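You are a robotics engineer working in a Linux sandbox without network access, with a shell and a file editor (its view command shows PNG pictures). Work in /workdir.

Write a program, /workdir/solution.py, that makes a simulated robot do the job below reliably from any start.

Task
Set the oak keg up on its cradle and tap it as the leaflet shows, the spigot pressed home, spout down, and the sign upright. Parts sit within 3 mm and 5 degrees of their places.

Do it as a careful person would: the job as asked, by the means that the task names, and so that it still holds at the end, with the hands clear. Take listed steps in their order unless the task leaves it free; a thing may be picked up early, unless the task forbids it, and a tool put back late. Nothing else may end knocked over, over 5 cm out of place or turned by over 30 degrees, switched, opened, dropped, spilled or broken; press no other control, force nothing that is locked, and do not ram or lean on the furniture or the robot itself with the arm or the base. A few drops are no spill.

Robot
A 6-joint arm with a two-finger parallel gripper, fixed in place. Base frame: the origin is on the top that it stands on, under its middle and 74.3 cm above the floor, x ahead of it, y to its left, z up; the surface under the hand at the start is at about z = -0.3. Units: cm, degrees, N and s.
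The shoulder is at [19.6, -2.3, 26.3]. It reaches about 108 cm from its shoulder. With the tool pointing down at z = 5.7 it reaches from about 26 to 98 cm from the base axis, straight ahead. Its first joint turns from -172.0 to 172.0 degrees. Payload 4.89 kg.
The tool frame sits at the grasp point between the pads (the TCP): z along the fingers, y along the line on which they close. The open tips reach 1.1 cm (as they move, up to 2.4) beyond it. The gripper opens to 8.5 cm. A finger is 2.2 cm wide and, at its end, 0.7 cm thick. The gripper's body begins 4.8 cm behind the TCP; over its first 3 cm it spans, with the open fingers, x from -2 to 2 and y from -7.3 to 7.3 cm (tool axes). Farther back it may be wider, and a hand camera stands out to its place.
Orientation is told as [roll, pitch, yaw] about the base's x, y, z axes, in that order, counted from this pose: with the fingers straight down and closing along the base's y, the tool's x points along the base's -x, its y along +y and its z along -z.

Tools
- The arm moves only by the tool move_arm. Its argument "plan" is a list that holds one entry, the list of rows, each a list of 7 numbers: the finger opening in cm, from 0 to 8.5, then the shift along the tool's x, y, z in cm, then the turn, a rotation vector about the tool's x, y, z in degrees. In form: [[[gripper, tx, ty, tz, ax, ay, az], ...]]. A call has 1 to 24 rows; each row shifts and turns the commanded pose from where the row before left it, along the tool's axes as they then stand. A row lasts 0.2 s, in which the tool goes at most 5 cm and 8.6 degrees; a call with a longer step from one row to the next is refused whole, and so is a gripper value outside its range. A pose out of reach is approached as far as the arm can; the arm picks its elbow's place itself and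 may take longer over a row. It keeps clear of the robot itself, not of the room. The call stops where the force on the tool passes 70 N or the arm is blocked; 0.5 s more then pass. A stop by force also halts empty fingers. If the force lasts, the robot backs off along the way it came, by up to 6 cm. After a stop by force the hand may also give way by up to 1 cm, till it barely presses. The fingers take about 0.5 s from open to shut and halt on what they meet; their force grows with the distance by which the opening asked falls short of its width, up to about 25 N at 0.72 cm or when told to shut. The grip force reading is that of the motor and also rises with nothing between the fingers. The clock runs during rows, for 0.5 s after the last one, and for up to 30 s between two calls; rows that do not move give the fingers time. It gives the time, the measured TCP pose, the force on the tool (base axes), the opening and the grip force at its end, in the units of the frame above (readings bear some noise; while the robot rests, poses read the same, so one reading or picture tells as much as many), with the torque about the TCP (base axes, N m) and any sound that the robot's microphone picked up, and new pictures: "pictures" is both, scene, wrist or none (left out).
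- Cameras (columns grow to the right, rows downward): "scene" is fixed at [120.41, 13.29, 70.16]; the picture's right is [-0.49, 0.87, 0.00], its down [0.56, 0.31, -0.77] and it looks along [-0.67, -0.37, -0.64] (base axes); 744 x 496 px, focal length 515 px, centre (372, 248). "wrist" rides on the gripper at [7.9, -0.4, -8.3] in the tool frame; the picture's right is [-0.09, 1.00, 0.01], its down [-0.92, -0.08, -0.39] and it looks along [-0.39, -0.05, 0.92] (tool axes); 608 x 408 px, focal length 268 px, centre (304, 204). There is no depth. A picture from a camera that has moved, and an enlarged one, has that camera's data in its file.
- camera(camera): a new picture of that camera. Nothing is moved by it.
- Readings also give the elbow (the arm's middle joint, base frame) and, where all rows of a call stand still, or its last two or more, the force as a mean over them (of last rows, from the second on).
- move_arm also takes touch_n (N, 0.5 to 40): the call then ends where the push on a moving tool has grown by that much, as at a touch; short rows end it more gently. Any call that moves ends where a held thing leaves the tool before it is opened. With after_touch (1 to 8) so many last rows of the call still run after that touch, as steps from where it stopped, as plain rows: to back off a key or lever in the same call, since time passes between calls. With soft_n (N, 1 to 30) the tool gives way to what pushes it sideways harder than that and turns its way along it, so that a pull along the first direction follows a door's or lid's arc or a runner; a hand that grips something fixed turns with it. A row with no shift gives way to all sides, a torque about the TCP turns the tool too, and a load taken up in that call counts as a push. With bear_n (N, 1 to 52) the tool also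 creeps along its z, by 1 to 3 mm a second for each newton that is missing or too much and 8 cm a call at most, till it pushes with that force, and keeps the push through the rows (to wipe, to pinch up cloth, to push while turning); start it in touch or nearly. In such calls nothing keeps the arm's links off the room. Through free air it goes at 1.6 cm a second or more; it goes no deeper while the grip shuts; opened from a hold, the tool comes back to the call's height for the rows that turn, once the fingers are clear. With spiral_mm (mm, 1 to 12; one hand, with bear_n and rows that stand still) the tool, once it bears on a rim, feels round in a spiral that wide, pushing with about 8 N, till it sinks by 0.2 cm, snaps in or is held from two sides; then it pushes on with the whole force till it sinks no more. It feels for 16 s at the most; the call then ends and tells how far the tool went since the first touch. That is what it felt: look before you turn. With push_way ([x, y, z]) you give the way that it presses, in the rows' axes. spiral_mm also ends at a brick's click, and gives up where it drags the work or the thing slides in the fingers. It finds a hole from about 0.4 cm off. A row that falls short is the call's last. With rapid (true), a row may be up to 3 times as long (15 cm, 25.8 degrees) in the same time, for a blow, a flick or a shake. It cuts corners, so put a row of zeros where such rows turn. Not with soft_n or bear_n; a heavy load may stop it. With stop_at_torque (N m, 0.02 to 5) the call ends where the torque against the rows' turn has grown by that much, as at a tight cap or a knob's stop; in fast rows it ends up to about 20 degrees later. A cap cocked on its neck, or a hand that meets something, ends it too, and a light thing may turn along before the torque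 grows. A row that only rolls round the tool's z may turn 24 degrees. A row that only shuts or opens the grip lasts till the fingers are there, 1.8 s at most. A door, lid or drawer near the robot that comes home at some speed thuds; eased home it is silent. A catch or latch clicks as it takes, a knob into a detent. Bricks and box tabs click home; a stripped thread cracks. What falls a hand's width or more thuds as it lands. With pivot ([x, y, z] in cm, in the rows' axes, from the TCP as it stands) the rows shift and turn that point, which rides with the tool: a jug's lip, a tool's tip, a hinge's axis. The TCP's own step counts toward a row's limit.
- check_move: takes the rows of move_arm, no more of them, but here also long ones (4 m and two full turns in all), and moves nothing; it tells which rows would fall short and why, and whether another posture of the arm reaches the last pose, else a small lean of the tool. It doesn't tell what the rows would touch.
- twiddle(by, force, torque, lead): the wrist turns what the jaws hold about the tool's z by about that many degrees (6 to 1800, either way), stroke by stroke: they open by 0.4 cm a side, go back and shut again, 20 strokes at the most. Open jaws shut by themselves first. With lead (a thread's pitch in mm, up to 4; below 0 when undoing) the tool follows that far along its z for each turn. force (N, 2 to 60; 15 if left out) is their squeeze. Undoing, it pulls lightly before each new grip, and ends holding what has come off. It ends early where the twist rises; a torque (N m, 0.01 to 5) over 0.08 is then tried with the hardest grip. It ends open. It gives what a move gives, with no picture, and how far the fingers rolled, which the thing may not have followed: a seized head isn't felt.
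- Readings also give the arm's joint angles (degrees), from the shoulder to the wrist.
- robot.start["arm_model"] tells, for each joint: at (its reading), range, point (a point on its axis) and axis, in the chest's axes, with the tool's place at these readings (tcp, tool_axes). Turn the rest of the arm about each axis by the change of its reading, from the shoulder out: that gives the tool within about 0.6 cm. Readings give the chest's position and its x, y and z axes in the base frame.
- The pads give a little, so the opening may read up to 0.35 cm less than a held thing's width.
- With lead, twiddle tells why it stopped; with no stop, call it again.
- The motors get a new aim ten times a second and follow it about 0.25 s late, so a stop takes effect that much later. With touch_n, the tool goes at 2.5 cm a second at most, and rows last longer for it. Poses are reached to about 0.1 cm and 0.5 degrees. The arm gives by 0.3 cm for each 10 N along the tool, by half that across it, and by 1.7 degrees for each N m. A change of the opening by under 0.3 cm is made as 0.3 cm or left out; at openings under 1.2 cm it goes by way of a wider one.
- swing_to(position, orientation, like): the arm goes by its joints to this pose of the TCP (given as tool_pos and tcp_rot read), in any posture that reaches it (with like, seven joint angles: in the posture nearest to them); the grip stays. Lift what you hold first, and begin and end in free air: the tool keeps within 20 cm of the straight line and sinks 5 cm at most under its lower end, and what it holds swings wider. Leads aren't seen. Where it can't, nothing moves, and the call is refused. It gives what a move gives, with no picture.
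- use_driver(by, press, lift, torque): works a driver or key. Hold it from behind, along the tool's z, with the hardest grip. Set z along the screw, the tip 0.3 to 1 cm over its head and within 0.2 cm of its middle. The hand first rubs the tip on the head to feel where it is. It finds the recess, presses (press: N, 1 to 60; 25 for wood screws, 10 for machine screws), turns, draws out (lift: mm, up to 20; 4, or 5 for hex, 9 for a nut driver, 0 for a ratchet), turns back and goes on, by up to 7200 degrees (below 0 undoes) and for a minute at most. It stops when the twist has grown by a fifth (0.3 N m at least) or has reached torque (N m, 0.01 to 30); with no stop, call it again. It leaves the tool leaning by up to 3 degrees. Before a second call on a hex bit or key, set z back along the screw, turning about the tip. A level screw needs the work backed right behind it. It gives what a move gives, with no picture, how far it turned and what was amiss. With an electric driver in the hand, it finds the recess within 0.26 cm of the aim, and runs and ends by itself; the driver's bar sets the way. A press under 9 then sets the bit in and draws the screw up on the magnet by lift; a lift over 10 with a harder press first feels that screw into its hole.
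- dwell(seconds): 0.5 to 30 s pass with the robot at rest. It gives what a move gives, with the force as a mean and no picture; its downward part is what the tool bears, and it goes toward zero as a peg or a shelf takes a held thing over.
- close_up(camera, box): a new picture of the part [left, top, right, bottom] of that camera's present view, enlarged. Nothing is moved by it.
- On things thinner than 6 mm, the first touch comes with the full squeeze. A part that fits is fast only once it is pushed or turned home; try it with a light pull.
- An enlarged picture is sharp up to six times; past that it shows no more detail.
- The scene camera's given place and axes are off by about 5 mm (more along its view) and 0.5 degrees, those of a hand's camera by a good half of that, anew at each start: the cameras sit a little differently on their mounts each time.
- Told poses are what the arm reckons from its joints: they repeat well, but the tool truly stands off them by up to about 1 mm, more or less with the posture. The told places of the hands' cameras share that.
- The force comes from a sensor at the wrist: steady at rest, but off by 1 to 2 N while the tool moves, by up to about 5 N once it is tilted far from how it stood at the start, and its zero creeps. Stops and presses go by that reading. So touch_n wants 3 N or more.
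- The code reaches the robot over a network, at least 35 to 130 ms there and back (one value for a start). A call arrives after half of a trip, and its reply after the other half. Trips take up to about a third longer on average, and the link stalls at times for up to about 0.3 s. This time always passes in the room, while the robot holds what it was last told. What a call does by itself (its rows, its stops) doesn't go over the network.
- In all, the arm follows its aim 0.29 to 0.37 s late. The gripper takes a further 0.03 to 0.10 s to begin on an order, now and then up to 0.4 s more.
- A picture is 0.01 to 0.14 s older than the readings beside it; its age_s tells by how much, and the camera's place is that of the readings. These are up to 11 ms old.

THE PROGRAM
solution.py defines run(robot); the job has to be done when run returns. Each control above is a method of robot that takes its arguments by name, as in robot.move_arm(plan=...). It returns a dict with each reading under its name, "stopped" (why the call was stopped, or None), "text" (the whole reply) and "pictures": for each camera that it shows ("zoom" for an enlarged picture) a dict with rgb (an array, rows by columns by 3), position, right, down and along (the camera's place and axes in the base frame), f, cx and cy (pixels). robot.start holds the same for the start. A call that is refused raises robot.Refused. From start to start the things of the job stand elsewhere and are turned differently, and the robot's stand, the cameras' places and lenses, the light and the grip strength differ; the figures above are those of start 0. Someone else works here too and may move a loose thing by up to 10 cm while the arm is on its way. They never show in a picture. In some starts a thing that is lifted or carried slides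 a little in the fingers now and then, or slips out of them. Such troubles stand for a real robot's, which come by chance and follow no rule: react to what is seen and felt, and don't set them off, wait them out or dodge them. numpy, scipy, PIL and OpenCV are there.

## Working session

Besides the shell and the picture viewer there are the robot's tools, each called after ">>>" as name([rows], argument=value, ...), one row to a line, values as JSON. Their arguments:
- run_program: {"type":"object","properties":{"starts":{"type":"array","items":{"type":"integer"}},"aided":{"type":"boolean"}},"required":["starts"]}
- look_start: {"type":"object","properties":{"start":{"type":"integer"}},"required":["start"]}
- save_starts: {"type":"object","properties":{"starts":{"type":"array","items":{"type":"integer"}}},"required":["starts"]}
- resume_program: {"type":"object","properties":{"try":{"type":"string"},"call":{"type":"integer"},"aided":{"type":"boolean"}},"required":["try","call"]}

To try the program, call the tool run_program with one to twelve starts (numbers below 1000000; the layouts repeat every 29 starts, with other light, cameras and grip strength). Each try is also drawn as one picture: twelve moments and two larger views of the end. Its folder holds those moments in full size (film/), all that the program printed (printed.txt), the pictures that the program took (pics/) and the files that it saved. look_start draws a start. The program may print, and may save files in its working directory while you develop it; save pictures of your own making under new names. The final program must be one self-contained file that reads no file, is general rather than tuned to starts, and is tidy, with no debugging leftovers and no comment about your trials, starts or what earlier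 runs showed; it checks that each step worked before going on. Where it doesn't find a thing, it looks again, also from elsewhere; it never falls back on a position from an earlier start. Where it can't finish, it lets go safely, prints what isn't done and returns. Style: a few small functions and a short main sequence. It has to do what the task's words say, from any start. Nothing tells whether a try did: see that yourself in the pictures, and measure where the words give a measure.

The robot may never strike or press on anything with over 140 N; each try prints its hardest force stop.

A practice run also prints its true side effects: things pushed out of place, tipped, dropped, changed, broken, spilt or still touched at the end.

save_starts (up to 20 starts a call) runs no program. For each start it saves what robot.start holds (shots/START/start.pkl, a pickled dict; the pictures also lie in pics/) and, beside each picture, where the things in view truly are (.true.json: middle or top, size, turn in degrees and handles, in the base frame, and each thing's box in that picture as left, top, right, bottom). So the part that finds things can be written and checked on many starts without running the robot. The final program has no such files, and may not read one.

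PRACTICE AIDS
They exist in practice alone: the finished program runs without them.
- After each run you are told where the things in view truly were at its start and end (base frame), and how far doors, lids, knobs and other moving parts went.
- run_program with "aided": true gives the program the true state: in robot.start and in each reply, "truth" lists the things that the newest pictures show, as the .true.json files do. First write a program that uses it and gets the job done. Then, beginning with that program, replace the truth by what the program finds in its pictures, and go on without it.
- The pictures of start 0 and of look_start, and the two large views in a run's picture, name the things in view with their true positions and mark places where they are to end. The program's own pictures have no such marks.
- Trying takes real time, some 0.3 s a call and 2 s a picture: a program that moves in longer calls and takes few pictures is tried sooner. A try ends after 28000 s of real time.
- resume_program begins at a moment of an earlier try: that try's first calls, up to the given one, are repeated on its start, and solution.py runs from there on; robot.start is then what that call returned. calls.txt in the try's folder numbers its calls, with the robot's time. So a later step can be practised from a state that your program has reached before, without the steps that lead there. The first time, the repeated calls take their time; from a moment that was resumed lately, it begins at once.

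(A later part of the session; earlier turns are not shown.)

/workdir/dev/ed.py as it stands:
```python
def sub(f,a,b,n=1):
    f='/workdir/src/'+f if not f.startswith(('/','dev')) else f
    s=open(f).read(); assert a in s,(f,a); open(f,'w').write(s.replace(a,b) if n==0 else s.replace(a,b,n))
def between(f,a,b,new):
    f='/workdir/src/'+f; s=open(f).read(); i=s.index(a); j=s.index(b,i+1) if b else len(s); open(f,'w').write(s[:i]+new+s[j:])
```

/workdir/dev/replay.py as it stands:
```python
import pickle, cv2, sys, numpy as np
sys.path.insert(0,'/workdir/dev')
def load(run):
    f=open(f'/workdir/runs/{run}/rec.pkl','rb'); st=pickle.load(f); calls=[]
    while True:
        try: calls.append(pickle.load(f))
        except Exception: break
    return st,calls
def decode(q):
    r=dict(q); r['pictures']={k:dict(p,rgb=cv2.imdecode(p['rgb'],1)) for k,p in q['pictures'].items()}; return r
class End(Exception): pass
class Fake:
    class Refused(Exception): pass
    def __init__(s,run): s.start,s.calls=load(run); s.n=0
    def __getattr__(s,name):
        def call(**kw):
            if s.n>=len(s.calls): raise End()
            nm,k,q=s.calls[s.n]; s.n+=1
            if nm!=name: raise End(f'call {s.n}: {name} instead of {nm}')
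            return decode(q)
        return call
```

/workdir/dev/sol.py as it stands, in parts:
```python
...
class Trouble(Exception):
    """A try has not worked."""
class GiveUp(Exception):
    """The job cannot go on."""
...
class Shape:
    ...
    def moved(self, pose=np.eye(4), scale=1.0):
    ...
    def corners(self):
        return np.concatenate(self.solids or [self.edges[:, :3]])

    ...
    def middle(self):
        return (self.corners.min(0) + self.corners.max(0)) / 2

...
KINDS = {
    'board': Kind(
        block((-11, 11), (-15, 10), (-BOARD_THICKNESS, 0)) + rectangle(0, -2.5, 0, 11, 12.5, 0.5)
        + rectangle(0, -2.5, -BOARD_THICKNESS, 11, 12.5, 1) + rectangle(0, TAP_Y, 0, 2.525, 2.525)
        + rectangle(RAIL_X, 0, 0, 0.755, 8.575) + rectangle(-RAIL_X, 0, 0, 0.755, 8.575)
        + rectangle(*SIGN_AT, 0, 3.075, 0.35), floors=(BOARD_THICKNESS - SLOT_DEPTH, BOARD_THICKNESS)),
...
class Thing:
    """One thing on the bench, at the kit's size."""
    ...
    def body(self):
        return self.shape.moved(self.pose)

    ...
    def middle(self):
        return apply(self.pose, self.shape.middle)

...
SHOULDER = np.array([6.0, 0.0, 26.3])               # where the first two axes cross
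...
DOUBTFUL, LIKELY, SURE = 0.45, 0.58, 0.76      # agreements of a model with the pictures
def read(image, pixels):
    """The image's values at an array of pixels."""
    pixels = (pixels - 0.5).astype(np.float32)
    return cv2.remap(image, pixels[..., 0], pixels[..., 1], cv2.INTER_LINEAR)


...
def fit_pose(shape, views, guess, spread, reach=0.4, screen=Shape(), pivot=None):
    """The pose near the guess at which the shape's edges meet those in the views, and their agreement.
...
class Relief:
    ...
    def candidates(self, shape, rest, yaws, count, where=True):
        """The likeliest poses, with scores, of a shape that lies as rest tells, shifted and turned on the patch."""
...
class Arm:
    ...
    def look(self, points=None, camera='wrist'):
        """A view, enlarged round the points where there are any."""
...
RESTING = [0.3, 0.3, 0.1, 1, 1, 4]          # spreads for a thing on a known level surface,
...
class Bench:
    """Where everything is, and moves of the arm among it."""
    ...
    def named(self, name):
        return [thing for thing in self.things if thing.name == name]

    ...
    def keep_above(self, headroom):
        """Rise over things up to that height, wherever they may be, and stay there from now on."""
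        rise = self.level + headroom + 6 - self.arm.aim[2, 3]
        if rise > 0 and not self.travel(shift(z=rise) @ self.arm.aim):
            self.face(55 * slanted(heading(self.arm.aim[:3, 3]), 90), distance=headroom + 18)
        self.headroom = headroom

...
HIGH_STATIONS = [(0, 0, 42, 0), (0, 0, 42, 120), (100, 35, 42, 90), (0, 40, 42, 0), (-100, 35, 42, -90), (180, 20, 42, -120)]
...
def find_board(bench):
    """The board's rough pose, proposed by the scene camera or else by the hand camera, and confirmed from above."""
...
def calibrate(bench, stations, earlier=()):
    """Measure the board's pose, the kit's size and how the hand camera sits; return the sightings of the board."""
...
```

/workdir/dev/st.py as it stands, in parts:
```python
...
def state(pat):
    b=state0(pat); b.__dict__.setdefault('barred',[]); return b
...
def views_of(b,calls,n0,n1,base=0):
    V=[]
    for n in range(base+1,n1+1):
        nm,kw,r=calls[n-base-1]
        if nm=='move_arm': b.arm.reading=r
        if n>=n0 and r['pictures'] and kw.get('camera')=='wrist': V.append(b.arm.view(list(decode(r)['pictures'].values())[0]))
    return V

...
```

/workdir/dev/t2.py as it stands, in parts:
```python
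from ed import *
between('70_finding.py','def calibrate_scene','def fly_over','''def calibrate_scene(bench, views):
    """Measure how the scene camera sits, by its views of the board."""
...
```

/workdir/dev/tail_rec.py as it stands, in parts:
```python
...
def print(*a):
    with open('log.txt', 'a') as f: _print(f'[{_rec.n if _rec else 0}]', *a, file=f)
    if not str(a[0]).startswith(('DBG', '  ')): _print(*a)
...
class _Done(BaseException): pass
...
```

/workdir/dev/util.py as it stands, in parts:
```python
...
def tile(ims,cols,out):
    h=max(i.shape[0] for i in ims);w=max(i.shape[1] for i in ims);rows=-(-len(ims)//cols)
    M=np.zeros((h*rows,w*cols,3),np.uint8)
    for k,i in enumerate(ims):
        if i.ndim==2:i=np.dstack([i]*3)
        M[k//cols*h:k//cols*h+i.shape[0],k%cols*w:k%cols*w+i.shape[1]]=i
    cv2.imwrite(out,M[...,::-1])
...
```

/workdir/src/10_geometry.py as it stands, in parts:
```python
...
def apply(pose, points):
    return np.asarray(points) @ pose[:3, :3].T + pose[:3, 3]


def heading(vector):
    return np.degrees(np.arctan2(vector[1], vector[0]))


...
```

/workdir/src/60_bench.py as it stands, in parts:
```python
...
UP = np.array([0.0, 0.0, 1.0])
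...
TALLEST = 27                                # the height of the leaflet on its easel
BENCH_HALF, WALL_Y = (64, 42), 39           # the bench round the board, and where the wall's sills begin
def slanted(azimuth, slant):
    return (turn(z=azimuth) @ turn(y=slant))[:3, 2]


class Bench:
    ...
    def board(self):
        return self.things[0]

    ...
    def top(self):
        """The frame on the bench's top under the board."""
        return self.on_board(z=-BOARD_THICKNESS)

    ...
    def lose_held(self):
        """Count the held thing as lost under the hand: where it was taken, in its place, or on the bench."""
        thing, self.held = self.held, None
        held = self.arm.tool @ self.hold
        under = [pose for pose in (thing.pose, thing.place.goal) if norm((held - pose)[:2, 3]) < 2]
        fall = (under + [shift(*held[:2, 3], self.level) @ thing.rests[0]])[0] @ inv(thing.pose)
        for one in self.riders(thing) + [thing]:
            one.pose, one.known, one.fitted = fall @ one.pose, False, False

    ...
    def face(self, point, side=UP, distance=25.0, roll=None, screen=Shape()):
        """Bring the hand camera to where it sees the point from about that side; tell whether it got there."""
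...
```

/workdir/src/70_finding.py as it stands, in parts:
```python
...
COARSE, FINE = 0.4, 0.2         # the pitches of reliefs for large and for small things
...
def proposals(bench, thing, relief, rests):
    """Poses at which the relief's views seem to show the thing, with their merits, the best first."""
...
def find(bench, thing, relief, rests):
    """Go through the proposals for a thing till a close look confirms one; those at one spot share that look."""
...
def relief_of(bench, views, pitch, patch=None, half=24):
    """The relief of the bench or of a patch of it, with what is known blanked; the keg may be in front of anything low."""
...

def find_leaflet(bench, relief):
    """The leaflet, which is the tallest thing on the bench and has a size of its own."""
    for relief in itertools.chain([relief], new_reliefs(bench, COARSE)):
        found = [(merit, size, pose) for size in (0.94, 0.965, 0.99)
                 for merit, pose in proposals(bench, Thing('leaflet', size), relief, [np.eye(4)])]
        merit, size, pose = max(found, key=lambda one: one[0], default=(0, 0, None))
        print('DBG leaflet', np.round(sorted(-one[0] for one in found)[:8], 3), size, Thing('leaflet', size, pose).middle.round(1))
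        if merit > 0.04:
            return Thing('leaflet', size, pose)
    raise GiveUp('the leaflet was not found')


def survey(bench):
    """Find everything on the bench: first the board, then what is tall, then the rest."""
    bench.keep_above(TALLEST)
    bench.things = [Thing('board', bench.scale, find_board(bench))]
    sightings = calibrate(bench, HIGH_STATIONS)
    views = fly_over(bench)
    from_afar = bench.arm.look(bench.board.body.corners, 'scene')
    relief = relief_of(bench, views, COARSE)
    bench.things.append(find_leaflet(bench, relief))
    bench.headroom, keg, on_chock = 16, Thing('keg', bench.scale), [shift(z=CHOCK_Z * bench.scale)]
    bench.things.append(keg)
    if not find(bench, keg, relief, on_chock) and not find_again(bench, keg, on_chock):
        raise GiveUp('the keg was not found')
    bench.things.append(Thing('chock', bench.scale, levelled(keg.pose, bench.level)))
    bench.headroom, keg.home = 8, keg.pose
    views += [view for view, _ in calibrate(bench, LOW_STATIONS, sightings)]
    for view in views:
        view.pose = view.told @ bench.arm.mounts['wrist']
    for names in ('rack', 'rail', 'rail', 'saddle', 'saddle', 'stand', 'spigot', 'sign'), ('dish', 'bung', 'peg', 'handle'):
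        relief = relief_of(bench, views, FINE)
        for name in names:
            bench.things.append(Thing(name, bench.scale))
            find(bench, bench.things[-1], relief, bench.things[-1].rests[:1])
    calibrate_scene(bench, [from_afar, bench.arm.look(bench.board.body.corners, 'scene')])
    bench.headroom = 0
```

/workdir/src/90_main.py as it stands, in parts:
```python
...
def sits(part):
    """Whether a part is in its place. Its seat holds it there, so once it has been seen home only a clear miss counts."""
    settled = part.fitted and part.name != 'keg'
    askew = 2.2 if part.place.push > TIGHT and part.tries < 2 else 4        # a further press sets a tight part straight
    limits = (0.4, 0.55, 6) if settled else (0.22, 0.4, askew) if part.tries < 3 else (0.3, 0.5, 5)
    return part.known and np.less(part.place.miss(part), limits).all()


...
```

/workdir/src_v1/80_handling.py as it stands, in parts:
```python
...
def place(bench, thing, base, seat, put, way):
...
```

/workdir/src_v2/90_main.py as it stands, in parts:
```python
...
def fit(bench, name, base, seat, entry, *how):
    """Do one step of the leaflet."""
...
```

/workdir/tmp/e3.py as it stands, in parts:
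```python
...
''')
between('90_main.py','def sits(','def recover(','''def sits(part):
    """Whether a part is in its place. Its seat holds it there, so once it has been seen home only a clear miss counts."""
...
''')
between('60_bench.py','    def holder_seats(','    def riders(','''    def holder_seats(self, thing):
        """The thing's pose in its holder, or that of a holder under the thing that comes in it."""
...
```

View /workdir/tmp/a.png

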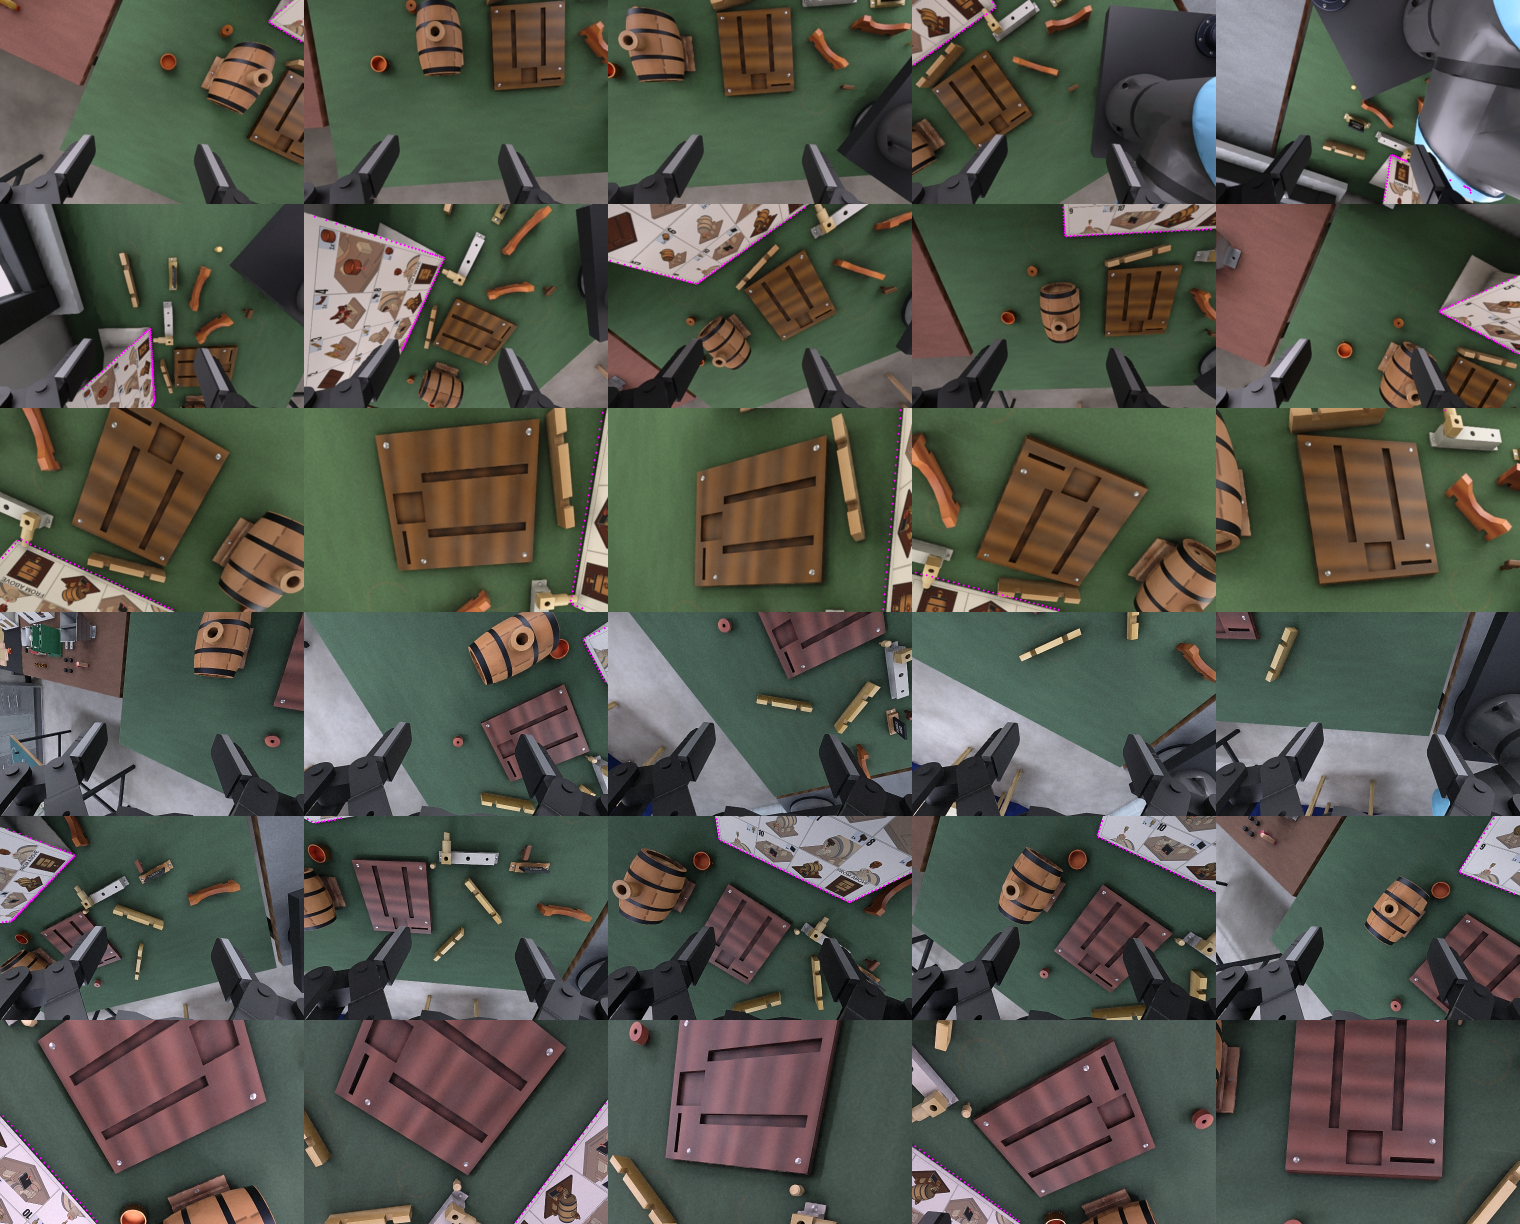

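```bash
cd /workdir && cat > tmp/t4.py <<'E'
from st import *
seen=set()
for f in sorted(glob.glob('/workdir/runs/03[4-9]*/')+glob.glob('/workdir/runs/041*/'),reverse=True):
    s=int(f.split('start')[1][:-1])%29
    L=glob.glob(f+'state_*')
    if s in seen or not L: continue
    seen.add(s); b=state(L[0].split('runs/')[1]); l=b.named('leaflet')[0]; p=inv(b.top)@l.pose
    print(s,p[:2,3].round(0),round(heading(p[:3,0])),apply(inv(b.top),SHOULDER)[:2].round(0),end=' | ')
E
./P tmp/t4.py; sed -n 1,234p src/10_geometry.py | grep -n "^def \|^class \|    def " 
```

```text
18 [-14.  13.] 2 [ 42. -35.] | 13 [-2. 18.] -2 [ 34. -26.] | 10 [-7. 20.] -6 [-46. -29.] | 8 [ 0. 19.] 6 [-11. -28.] | 7 [-8. 19.] -7 [ 46. -31.] | 4 [-8. 19.] 4 [ 45. -26.] | 9 [-1. 19.] 0 [-44. -29.] | 6 [-4. 20.] -6 [-16. -28.] | 17 [-1. 22.] -9 [-49. -27.] | 15 [-18.  15.] -2 [ 44. -33.] | 14 [-11.  18.] 4 [ 48. -21.] | 12 [-6. 21.] -11 [ 43. -32.] | 3 [ 8. 20.] 10 [ 44. -25.] | 2 [-3. 21.] -1 [-47. -28.] | 19 [-1. 22.] 4 [ 44. -32.] | 1 [-8. 21.] 8 [-45. -28.] | 0 [-4. 21.] -1 [ 47. -30.] | 16 [-0. 18.] 1 [ 47. -27.] | 5 [ 1. 21.] 8 [ 73. -30.] | 11 [-10.  16.] -5 [-48. -27.] | 23:class Trouble(Exception):
27:class GiveUp(Exception):
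33:def shift(x=0.0, y=0.0, z=0.0):
39:def turn(x=0.0, y=0.0, z=0.0):
46:def nudge(six):
50:def offset(a, b):
56:def apply(pose, points):
60:def heading(vector):
64:def angle(u, v):
68:def tilt(pose):
72:def grid(*axes):
81:class Shape:
87:    def __init__(self, solids=(), edges=(), rings=(), faces=None):
93:    def __add__(self, other):
97:    def moved(self, pose=np.eye(4), scale=1.0):
107:    def corners(self):
111:    def middle(self):
115:    def radius(self):
119:    def bounds(self):
123:    def skin(self):
135:    def outlines(self):
140:    def gap(self, points, most):
150:    def hides(self, eye, points, margin=-0.03):
162:    def outline(self, eye):
179:def lines(corners, closed=True, pitch=0.25):
188:def rectangle(x, y, z, half_x, half_y, pitch=0.25):
192:def circle(radius, z):
197:def block(x, y, z):
202:def lathe(*profile, rims=()):
214:def rounded_block(x, y, z, radius):
221:def plank(half, *columns):
```

```bash
cd /workdir && cat > tmp/e1.py <<'E'
from ed import *
between('70_finding.py','def find_leaflet','def survey','''def find_leaflet(bench):
    """The leaflet, which is the tallest thing on the bench and has a size of its own, by views from the front."""
    front, views = heading(-bench.top[:3, 1]), []
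    for outlooks in ((-10, -25), (10, 25)), ((-25, 10), (25, -10)), ((-40, -30), (0, 0), (40, 30)):
        for x, azimuth in outlooks:
            if bench.face(apply(bench.top, [x, WALL_Y - 12, TALLEST / 2]), slanted(front + azimuth, 35), 55):
                views.append(bench.arm.look())
        relief = relief_of(bench, views, COARSE)
        found = [(merit, size, pose) for size in (0.94, 0.965, 0.99)
                 for merit, pose in proposals(bench, Thing('leaflet', size), relief, [np.eye(4)])]
        merit, size, pose = max(found, key=lambda one: one[0], default=(0, 0, None))
        print('DBG leaflet', len(views), np.round(sorted(-one[0] for one in found)[:16:2], 2), size, Thing('leaflet', size, pose).middle.round(1))
        if merit > 0.2:
            return Thing('leaflet', size, pose)
    raise GiveUp('the leaflet was not found')


''')
sub('70_finding.py','''    views = fly_over(bench)
    from_afar = bench.arm.look(bench.board.body.corners, 'scene')
    relief = relief_of(bench, views, COARSE)
    bench.things.append(find_leaflet(bench, relief))
''','''    bench.things.append(find_leaflet(bench))
    views = fly_over(bench)
    from_afar = bench.arm.look(bench.board.body.corners, 'scene')
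''')
sub('70_finding.py',"if not find(bench, keg, relief, on_chock) and","if not find(bench, keg, relief_of(bench, views, COARSE), on_chock) and")
sub('90_main.py',"    return part.known and np.less(","    return part.known and part.place.base.pose is not None and np.less(")
sub('60_bench.py',"""        under = [pose for pose in (thing.pose, thing.place.goal) if norm((held - pose)[:2, 3]) < 2]
""","""        ends = [thing.pose, thing.place.goal] if thing.tries else [thing.pose]
        under = [pose for pose in ends if norm((held - pose)[:2, 3]) < 2]
""")
E
./P tmp/e1.py && cat > dev/p_leaf.py <<'E'
def fly_over(bench, side=UP): raise _Done()
E
echo '{"most":1700,"patch":"/workdir/dev/p_leaf.py"}' > dev/cfg.json; ./build.sh
```

```text
(no output)
```

>>> run_program(starts=[34,71,44,61,76,64], aided=true)

```text
start 34: the program ran to its end; ended at 52 s after 31 calls; force stops 0; side effects: none; picture: runs/048_start34/film.png
truly, at the start (base frame, cm): cradle rail middle [63.0, -9.6, 1.1], turned -125.0 degrees; cradle saddle middle [54.9, -58.7, 1.9], turned 86.0 degrees; cradle rail middle [52.8, -27.7, 1.1], turned 134.0 degrees; cradle saddle middle [30.0, -26.8, 1.9], turned -4.0 degrees; small oak keg middle [105.2, -25.5, 7.0], turned -178.0 degrees; spigot handle middle [44.8, -41.6, 1.2], turned 90.0 degrees; wooden bung middle [88.1, -4.3, 0.5], turned -31.0 degrees; vent peg middle [67.7, -36.9, 0.9], turned 44.0 degrees; copper drip dish middle [100.1, -37.7, 0.4], turned 26.0 degrees; chalk sign middle [42.1, -37.9, 2.3], turned -178.0 degrees; wooden spigot middle [64.0, -41.3, 2.2], turned -178.0 degrees
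truly, at the end (base frame, cm): cradle rail middle [63.0, -9.6, 1.1], turned -125.0 degrees; cradle saddle middle [54.9, -58.7, 1.9], turned 86.0 degrees; cradle rail middle [52.8, -27.7, 1.1], turned 134.0 degrees; cradle saddle middle [30.0, -26.8, 1.9], turned -4.0 degrees; small oak keg middle [105.2, -25.5, 7.0], turned -178.0 degrees; spigot handle middle [44.8, -41.6, 1.2], turned 90.0 degrees; wooden bung middle [88.1, -4.3, 0.5], turned -31.0 degrees; vent peg middle [67.7, -36.9, 0.9], turned 44.0 degrees; copper drip dish middle [100.1, -37.7, 0.4], turned 26.0 degrees; chalk sign middle [42.1, -37.9, 2.3], turned -178.0 degrees; wooden spigot middle [64.0, -41.3, 2.2], turned -178.0 degrees
real 34 s, robot 26 s, cpu 7

start 71: the program ran to its end; ended at 49 s after 31 calls; force stops 0; side effects: none; picture: runs/048_start71/film.png
truly, at the start (base frame, cm): cradle rail middle [33.8, -39.5, 1.1], turned -135.0 degrees; cradle saddle middle [23.9, -21.5, 1.8], turned -155.0 degrees; cradle rail middle [59.9, -6.2, 1.1], turned -130.0 degrees; cradle saddle middle [31.7, -8.3, 1.8], turned -12.0 degrees; small oak keg middle [68.0, 18.2, 6.8], turned -141.0 degrees; spigot handle middle [20.9, -3.3, 1.2], turned 30.0 degrees; wooden bung middle [81.2, 13.6, 0.5], turned -160.0 degrees; vent peg middle [12.8, -24.4, 0.9], turned -76.0 degrees; copper drip dish middle [80.4, 32.1, 0.4], turned 94.0 degrees; chalk sign middle [25.2, -29.8, 2.2], turned -141.0 degrees; wooden spigot middle [44.6, -19.4, 2.2], turned -141.0 degrees
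truly, at the end (base frame, cm): cradle rail middle [33.8, -39.5, 1.1], turned -135.0 degrees; cradle saddle middle [23.9, -21.5, 1.8], turned -155.0 degrees; cradle rail middle [59.9, -6.2, 1.1], turned -130.0 degrees; cradle saddle middle [31.7, -8.3, 1.8], turned -12.0 degrees; small oak keg middle [68.0, 18.2, 6.8], turned -141.0 degrees; spigot handle middle [20.9, -3.3, 1.2], turned 30.0 degrees; wooden bung middle [81.2, 13.6, 0.5], turned -160.0 degrees; vent peg middle [12.8, -24.4, 0.9], turned -76.0 degrees; copper drip dish middle [80.4, 32.1, 0.4], turned 94.0 degrees; chalk sign middle [25.2, -29.8, 2.2], turned -141.0 degrees; wooden spigot middle [44.6, -19.4, 2.2], turned -141.0 degrees
real 32 s, robot 24 s, cpu 8

start 44: the program ran to its end; ended at 51 s after 32 calls; force stops 0; side effects: none; picture: runs/048_start44/film.png
truly, at the start (base frame, cm): cradle rail middle [62.1, -24.7, 1.8], turned 94.0 degrees; cradle saddle middle [15.6, -35.6, 2.6], turned -95.0 degrees; cradle rail middle [28.1, -20.3, 1.8], turned -104.0 degrees; cradle saddle middle [1.3, -31.3, 2.6], turned -102.0 degrees; small oak keg middle [72.6, -37.0, 7.9], turned 176.0 degrees; spigot handle middle [14.6, -47.9, 1.9], turned 44.0 degrees; wooden bung middle [69.8, -21.3, 1.1], turned 10.0 degrees; vent peg middle [42.1, -46.4, 1.5], turned -87.0 degrees; copper drip dish middle [90.7, -47.8, 1.0], turned 86.0 degrees; chalk sign middle [8.5, -42.5, 3.0], turned 176.0 degrees; wooden spigot middle [30.1, -48.4, 3.0], turned 176.0 degrees
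truly, at the end (base frame, cm): cradle rail middle [62.1, -24.7, 1.8], turned 94.0 degrees; cradle saddle middle [15.6, -35.6, 2.6], turned -95.0 degrees; cradle rail middle [28.1, -20.3, 1.8], turned -104.0 degrees; cradle saddle middle [1.3, -31.3, 2.6], turned -102.0 degrees; small oak keg middle [72.6, -37.0, 7.9], turned 176.0 degrees; spigot handle middle [14.6, -47.9, 1.9], turned 44.0 degrees; wooden bung middle [69.8, -21.3, 1.1], turned 10.0 degrees; vent peg middle [42.1, -46.4, 1.5], turned -87.0 degrees; copper drip dish middle [90.7, -47.8, 1.0], turned 86.0 degrees; chalk sign middle [8.5, -42.5, 3.0], turned 176.0 degrees; wooden spigot middle [30.1, -48.4, 3.0], turned 176.0 degrees
real 34 s, robot 25 s, cpu 8

start 61: the program ran to its end; ended at 46 s after 29 calls; force stops 0; side effects: none; picture: runs/048_start61/film.png
truly, at the start (base frame, cm): cradle rail middle [7.5, 54.0, 1.6], turned -96.0 degrees; cradle saddle middle [13.2, 20.4, 2.3], turned 71.0 degrees; cradle rail middle [50.9, 12.6, 1.6], turned 124.0 degrees; cradle saddle middle [23.5, -3.0, 2.3], turned 136.0 degrees; small oak keg middle [21.7, 71.4, 7.3], turned -83.0 degrees; spigot handle middle [26.3, 11.6, 1.6], turned 61.0 degrees; wooden bung middle [37.3, 96.2, 0.9], turned -30.0 degrees; vent peg middle [31.5, 34.3, 1.3], turned 126.0 degrees; copper drip dish middle [5.0, 66.3, 0.8], turned 128.0 degrees; chalk sign middle [39.0, 9.5, 2.7], turned -83.0 degrees; wooden spigot middle [40.6, 31.4, 2.7], turned -83.0 degrees; keg leaflet middle [55.8, 43.6, 12.6], turned -74.0 degrees
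truly, at the end (base frame, cm): cradle rail middle [7.5, 54.0, 1.6], turned -96.0 degrees; cradle saddle middle [13.2, 20.4, 2.3], turned 71.0 degrees; cradle rail middle [50.9, 12.6, 1.6], turned 124.0 degrees; cradle saddle middle [23.5, -3.0, 2.3], turned 136.0 degrees; small oak keg middle [21.7, 71.4, 7.3], turned -83.0 degrees; spigot handle middle [26.3, 11.6, 1.6], turned 61.0 degrees; wooden bung middle [37.3, 96.2, 0.9], turned -30.0 degrees; vent peg middle [31.5, 34.3, 1.3], turned 126.0 degrees; copper drip dish middle [5.0, 66.3, 0.8], turned 128.0 degrees; chalk sign middle [39.0, 9.5, 2.7], turned -83.0 degrees; wooden spigot middle [40.6, 31.4, 2.7], turned -83.0 degrees
real 31 s, robot 23 s, cpu 7

start 76: the program ran to its end; ended at 48 s after 31 calls; force stops 0; side effects: none; picture: runs/048_start76/film.png
truly, at the start (base frame, cm): cradle rail middle [16.5, -61.9, 1.8], turned -157.0 degrees; cradle saddle middle [36.6, -18.2, 2.5], turned 160.0 degrees; cradle rail middle [23.6, -36.4, 1.8], turned 97.0 degrees; cradle saddle middle [12.5, -31.0, 2.5], turned -12.0 degrees; small oak keg middle [68.6, -40.8, 7.7], turned 174.0 degrees; spigot handle middle [-2.4, -30.3, 1.9], turned 109.0 degrees; wooden bung middle [60.4, -29.2, 1.1], turned 168.0 degrees; vent peg middle [16.8, -19.7, 1.5], turned -114.0 degrees; copper drip dish middle [83.2, -21.6, 1.0], turned -54.0 degrees; chalk sign middle [4.4, -44.1, 2.9], turned 174.0 degrees; wooden spigot middle [25.7, -50.7, 2.9], turned 174.0 degrees; keg leaflet middle [55.3, -62.9, 12.4], turned 176.0 degrees
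truly, at the end (base frame, cm): cradle rail middle [16.5, -61.9, 1.8], turned -157.0 degrees; cradle saddle middle [36.6, -18.2, 2.5], turned 160.0 degrees; cradle rail middle [23.6, -36.4, 1.8], turned 97.0 degrees; cradle saddle middle [12.5, -31.0, 2.5], turned -12.0 degrees; small oak keg middle [68.6, -40.8, 7.7], turned 174.0 degrees; spigot handle middle [-2.4, -30.3, 1.9], turned 109.0 degrees; wooden bung middle [60.4, -29.2, 1.1], turned 168.0 degrees; vent peg middle [16.8, -19.7, 1.5], turned -114.0 degrees; copper drip dish middle [83.2, -21.6, 1.0], turned -54.0 degrees; chalk sign middle [4.4, -44.1, 2.9], turned 174.0 degrees; wooden spigot middle [25.7, -50.7, 2.9], turned 174.0 degrees
real 32 s, robot 24 s, cpu 8

start 64: the program ran to its end; ended at 48 s after 31 calls; force stops 0; side effects: none; picture: runs/048_start64/film.png
truly, at the start (base frame, cm): cradle rail middle [28.8, -29.6, 1.5], turned 176.0 degrees; cradle saddle middle [31.0, -35.0, 2.2], turned 5.0 degrees; cradle rail middle [25.7, -42.9, 1.5], turned 21.0 degrees; cradle saddle middle [31.2, -60.7, 2.2], turned -72.0 degrees; small oak keg middle [33.3, 9.9, 7.2], turned -89.0 degrees; spigot handle middle [44.3, -53.5, 2.0], turned -83.0 degrees; wooden bung middle [41.9, 30.7, 0.8], turned -157.0 degrees; vent peg middle [49.8, -44.6, 1.2], turned 150.0 degrees; copper drip dish middle [25.0, 29.1, 0.7], turned -110.0 degrees; chalk sign middle [37.7, -21.1, 3.7], turned -175.0 degrees; wooden spigot middle [48.2, -31.7, 2.6], turned -89.0 degrees; keg leaflet middle [63.6, -11.8, 12.0], turned -95.0 degrees
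truly, at the end (base frame, cm): cradle rail middle [28.8, -29.6, 1.5], turned 176.0 degrees; cradle saddle middle [31.0, -35.0, 2.2], turned 5.0 degrees; cradle rail middle [25.7, -42.9, 1.5], turned 21.0 degrees; cradle saddle middle [31.2, -60.7, 2.2], turned -72.0 degrees; small oak keg middle [33.3, 9.9, 7.2], turned -89.0 degrees; spigot handle middle [44.3, -53.5, 2.0], turned -83.0 degrees; wooden bung middle [41.9, 30.7, 0.8], turned -157.0 degrees; vent peg middle [49.8, -44.6, 1.2], turned 150.0 degrees; copper drip dish middle [25.0, 29.1, 0.7], turned -110.0 degrees; chalk sign middle [37.7, -21.1, 3.7], turned -175.0 degrees; wooden spigot middle [48.2, -31.7, 2.6], turned -89.0 degrees
real 32 s, robot 24 s, cpu 7
```

```bash
cd /workdir && grep -H "leaflet" runs/048*/log.txt | cut -c6-170; cat > tmp/t5.py <<'E'
from st import *
from util import tile
ims=[]
for f in sorted(glob.glob('/workdir/runs/048*')):
    s,c=load(f.split('/')[-1])
    ims+= [cv2.resize(decode(r)['pictures']['wrist']['rgb'],(380,255),interpolation=cv2.INTER_AREA) for nm,k,r in c if nm=='camera' and k['camera']=='wrist'][-2:]
tile(ims,4,'/workdir/tmp/a.png')
E
./P tmp/t5.py
```

```text
048_start34/log.txt:[31] DBG leaflet 2 [-0.39 -0.37 -0.16 -0.16 -0.15 -0.13 -0.11 -0.1 ] 0.965 [ 82.  -57.3  11.8]
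048_start44/log.txt:[32] DBG leaflet 2 [-0.25 -0.11 -0.09 -0.09 -0.08 -0.08 -0.07 -0.07] 0.99 [ 63.9 -62.5  13.3]
048_start61/log.txt:[29] DBG leaflet 2 [-0.42 -0.4  -0.16 -0.13 -0.13 -0.12 -0.11 -0.1 ] 0.99 [55.8 43.6 12.3]
048_start64/log.txt:[31] DBG leaflet 2 [-0.51 -0.15 -0.13 -0.11 -0.11 -0.09 -0.09 -0.08] 0.94 [ 63.4 -11.7  12.2]
048_start71/log.txt:[31] DBG leaflet 2 [-0.31 -0.11 -0.11 -0.09 -0.08 -0.08 -0.07 -0.07] 0.99 [ 67.8 -19.5  12.7]
048_start76/log.txt:[31] DBG leaflet 2 [-0.36 -0.35 -0.16 -0.15 -0.14 -0.14 -0.14 -0.14] 0.94 [ 55.4 -62.7  12.8]
```

View /workdir/tmp/a.png

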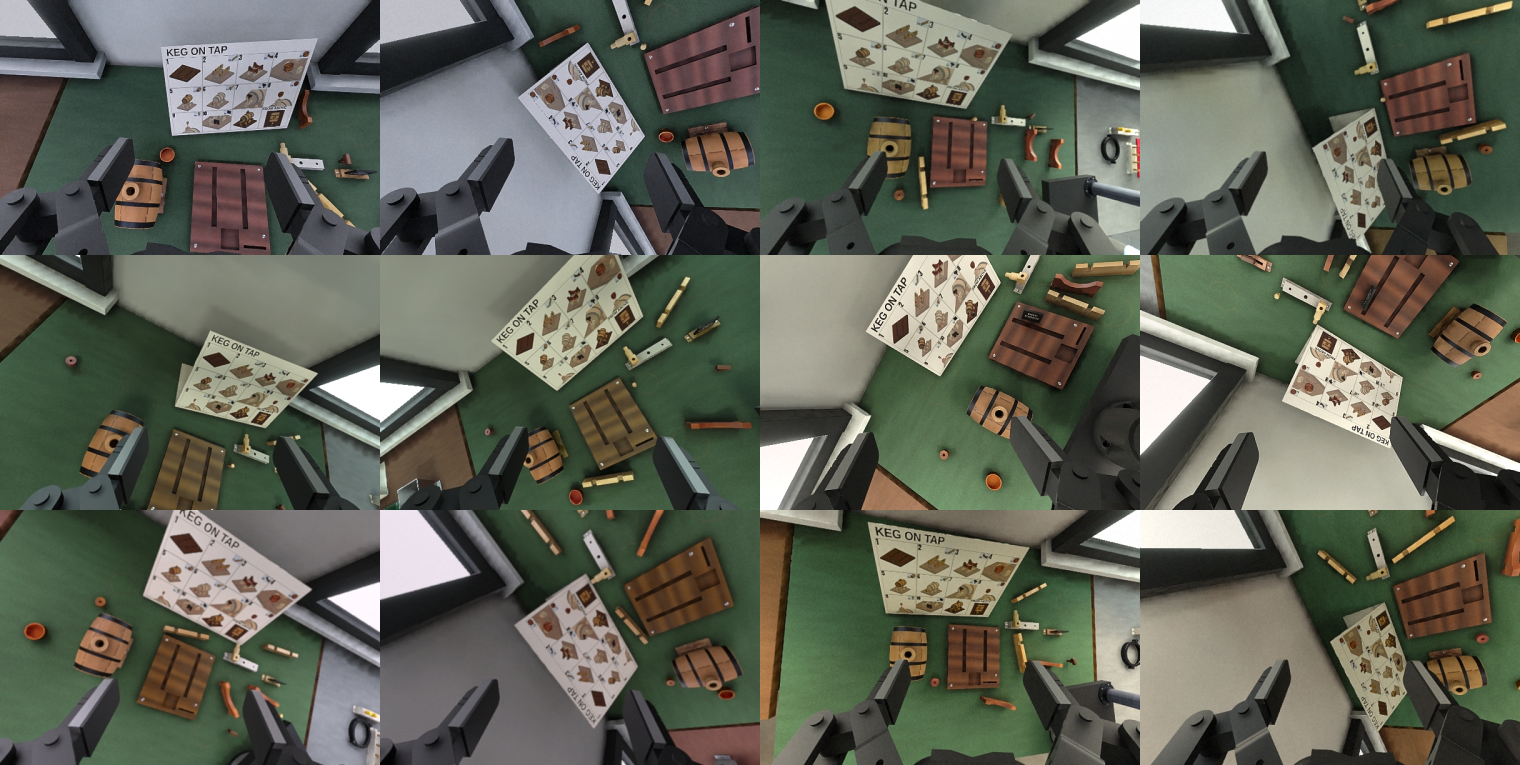

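```bash
cd /workdir && cat > dev/bench_leaf.py <<'E'
from st import *
import re, time, io, contextlib
from util import truth
def leaf_views(run):
    s,calls=load(run)
    class R:
        start=s; n=0; Refused=Exception
        def __getattr__(o,name):
            def call(**kw):
                nm,k,r=calls[R.n]; R.n+=1; assert nm==name,(nm,name,R.n); return decode(r)
            return call
    b=Bench(R()); got=[]
    with contextlib.redirect_stdout(io.StringIO()):
        b.keep_above(TALLEST); b.things=[Thing('board',b.scale,find_board(b))]; calibrate(b,HIGH_STATIONS)
    n=int(re.search(r'\[(\d+)\] DBG leaflet',open(f'/workdir/runs/{run}/log.txt').read())[1])
    T=[t for nm,k,r in calls[:n] for t in r.get('truth') or [] if 'leaflet' in t['name']]
    return b,views_of(b,calls,R.n+1,n),T[0]
if __name__=='__main__':
  for run in sys.argv[1:]:
    b,V,T=leaf_views(run); relief=relief_of(b,V,COARSE); t=time.time(); F=[]
    for size in np.linspace(0.93,1.01,7):
        shape=KINDS['leaflet'].shape.moved(scale=size)
        for sc,p in relief.candidates(shape,np.eye(4),np.arange(-30,31,1.5),4):
            p,a=fit_pose(shape,V,p,RESTING); F.append((sc*a*a,sc,a,size,norm((apply(p,shape.middle)-T['centre'])[:2])))
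    F=np.array(sorted(F,reverse=True)); print(run,round(T['size'][0]/41.8,3),'good',(F[:,4]<1).sum(),F[F[:,4]<1][0],'bad',F[F[:,4]>1.5][0],round(time.time()-t,1))
E
./P dev/bench_leaf.py $(cd runs; ls -d 048*)
```

```text
048_start34 0.952 good 4 [0.526 0.567 0.963 0.957 0.171] bad [0.166 0.444 0.613 0.943 9.828] 1.8
048_start44 1.0 good 5 [0.337 0.455 0.86  1.01  0.048] bad [0.113 0.379 0.545 0.93  1.942] 1.8
048_start61 0.976 good 5 [0.494 0.543 0.954 0.983 0.164] bad [ 0.145  0.366  0.63   0.97  10.191] 2.1
048_start64 0.94 good 4 [0.516 0.595 0.932 0.943 0.173] bad [0.181 0.461 0.626 0.957 3.105] 1.4
048_start71 1.002 good 3 [0.313 0.494 0.796 0.983 0.47 ] bad [0.169 0.451 0.612 1.01  3.015] 1.5
048_start76 0.945 good 5 [0.434 0.55  0.888 0.943 0.203] bad [0.129 0.431 0.548 0.97  2.885] 1.5
```

```bash
cd /workdir && cat > tmp/e1.py <<'E'
from ed import *
between('70_finding.py','def find_leaflet','def survey','''def find_leaflet(bench):
    """The leaflet, which is the tallest thing on the bench and has a size of its own, by views from the front."""
    front, views = heading(-bench.top[:3, 1]), []
    for outlooks, askew in ([(-10, -25), (10, 25)], 30), ([(-25, 10), (25, -10)], 60), ([(-40, -30), (0, 0), (40, 30)], 180):
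        for x, azimuth in outlooks:
            if bench.face(apply(bench.top, [x, WALL_Y - 12, TALLEST / 2]), slanted(front + azimuth, 35), 55):
                views.append(bench.arm.look())
        relief, fits = relief_of(bench, views, COARSE), []
        for leaflet in [Thing('leaflet', size) for size in np.linspace(0.93, 1.01, 7)]:
            for score, guess in relief.candidates(leaflet.shape, np.eye(4), np.arange(-askew, askew, 1.5), 4):
                pose, agreed = fit_pose(leaflet.shape, views, guess, RESTING)
                fits.append((score * agreed ** 2, agreed, leaflet, pose))
        _, agreed, leaflet, pose = max(fits, key=lambda fit: fit[0], default=(0, 0, None, None))
        print('DBG leaflet', len(views), round(agreed, 2), round(leaflet.shape.corners[:, 0].max() / 20.9, 2), apply(pose, leaflet.shape.middle).round(1))
        if agreed > (SURE if askew < 180 else LIKELY):
            leaflet.pose, leaflet.known = pose, True
            return leaflet
    raise Trouble('the leaflet was not found')


''')
E
./P tmp/e1.py; echo '{"most":1700}' > dev/cfg.json; ./build.sh; cat > tmp/t6.py <<'E'
from st import *
for run in '048_start71','048_start44':
    f=Fake(run); b=Bench(f)
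    try: survey(b)
    except End as e: print('end',e,[t.name for t in b.things])
E
./P tmp/t6.py
```

```text
DBG calib 6 [ 0.14  0.06 -0.2   0.1  -0.03  0.08 -0.17  0.54  0.03 -0.17 -0.12] 1.0722794958059767 0.9395679350959857
DBG leaflet 2 0.8 0.98 [ 67.8 -19.3  13. ]
end  ['board', 'leaflet']
DBG calib 6 [-0.35 -0.12  0.42 -0.04  0.03 -0.07  0.12 -0.32 -0.18  0.32  0.21] 1.9721248796064628 0.9990649448704461
DBG leaflet 2 0.86 1.01 [ 64.3 -62.6  12.9]
end  ['board', 'leaflet']
```

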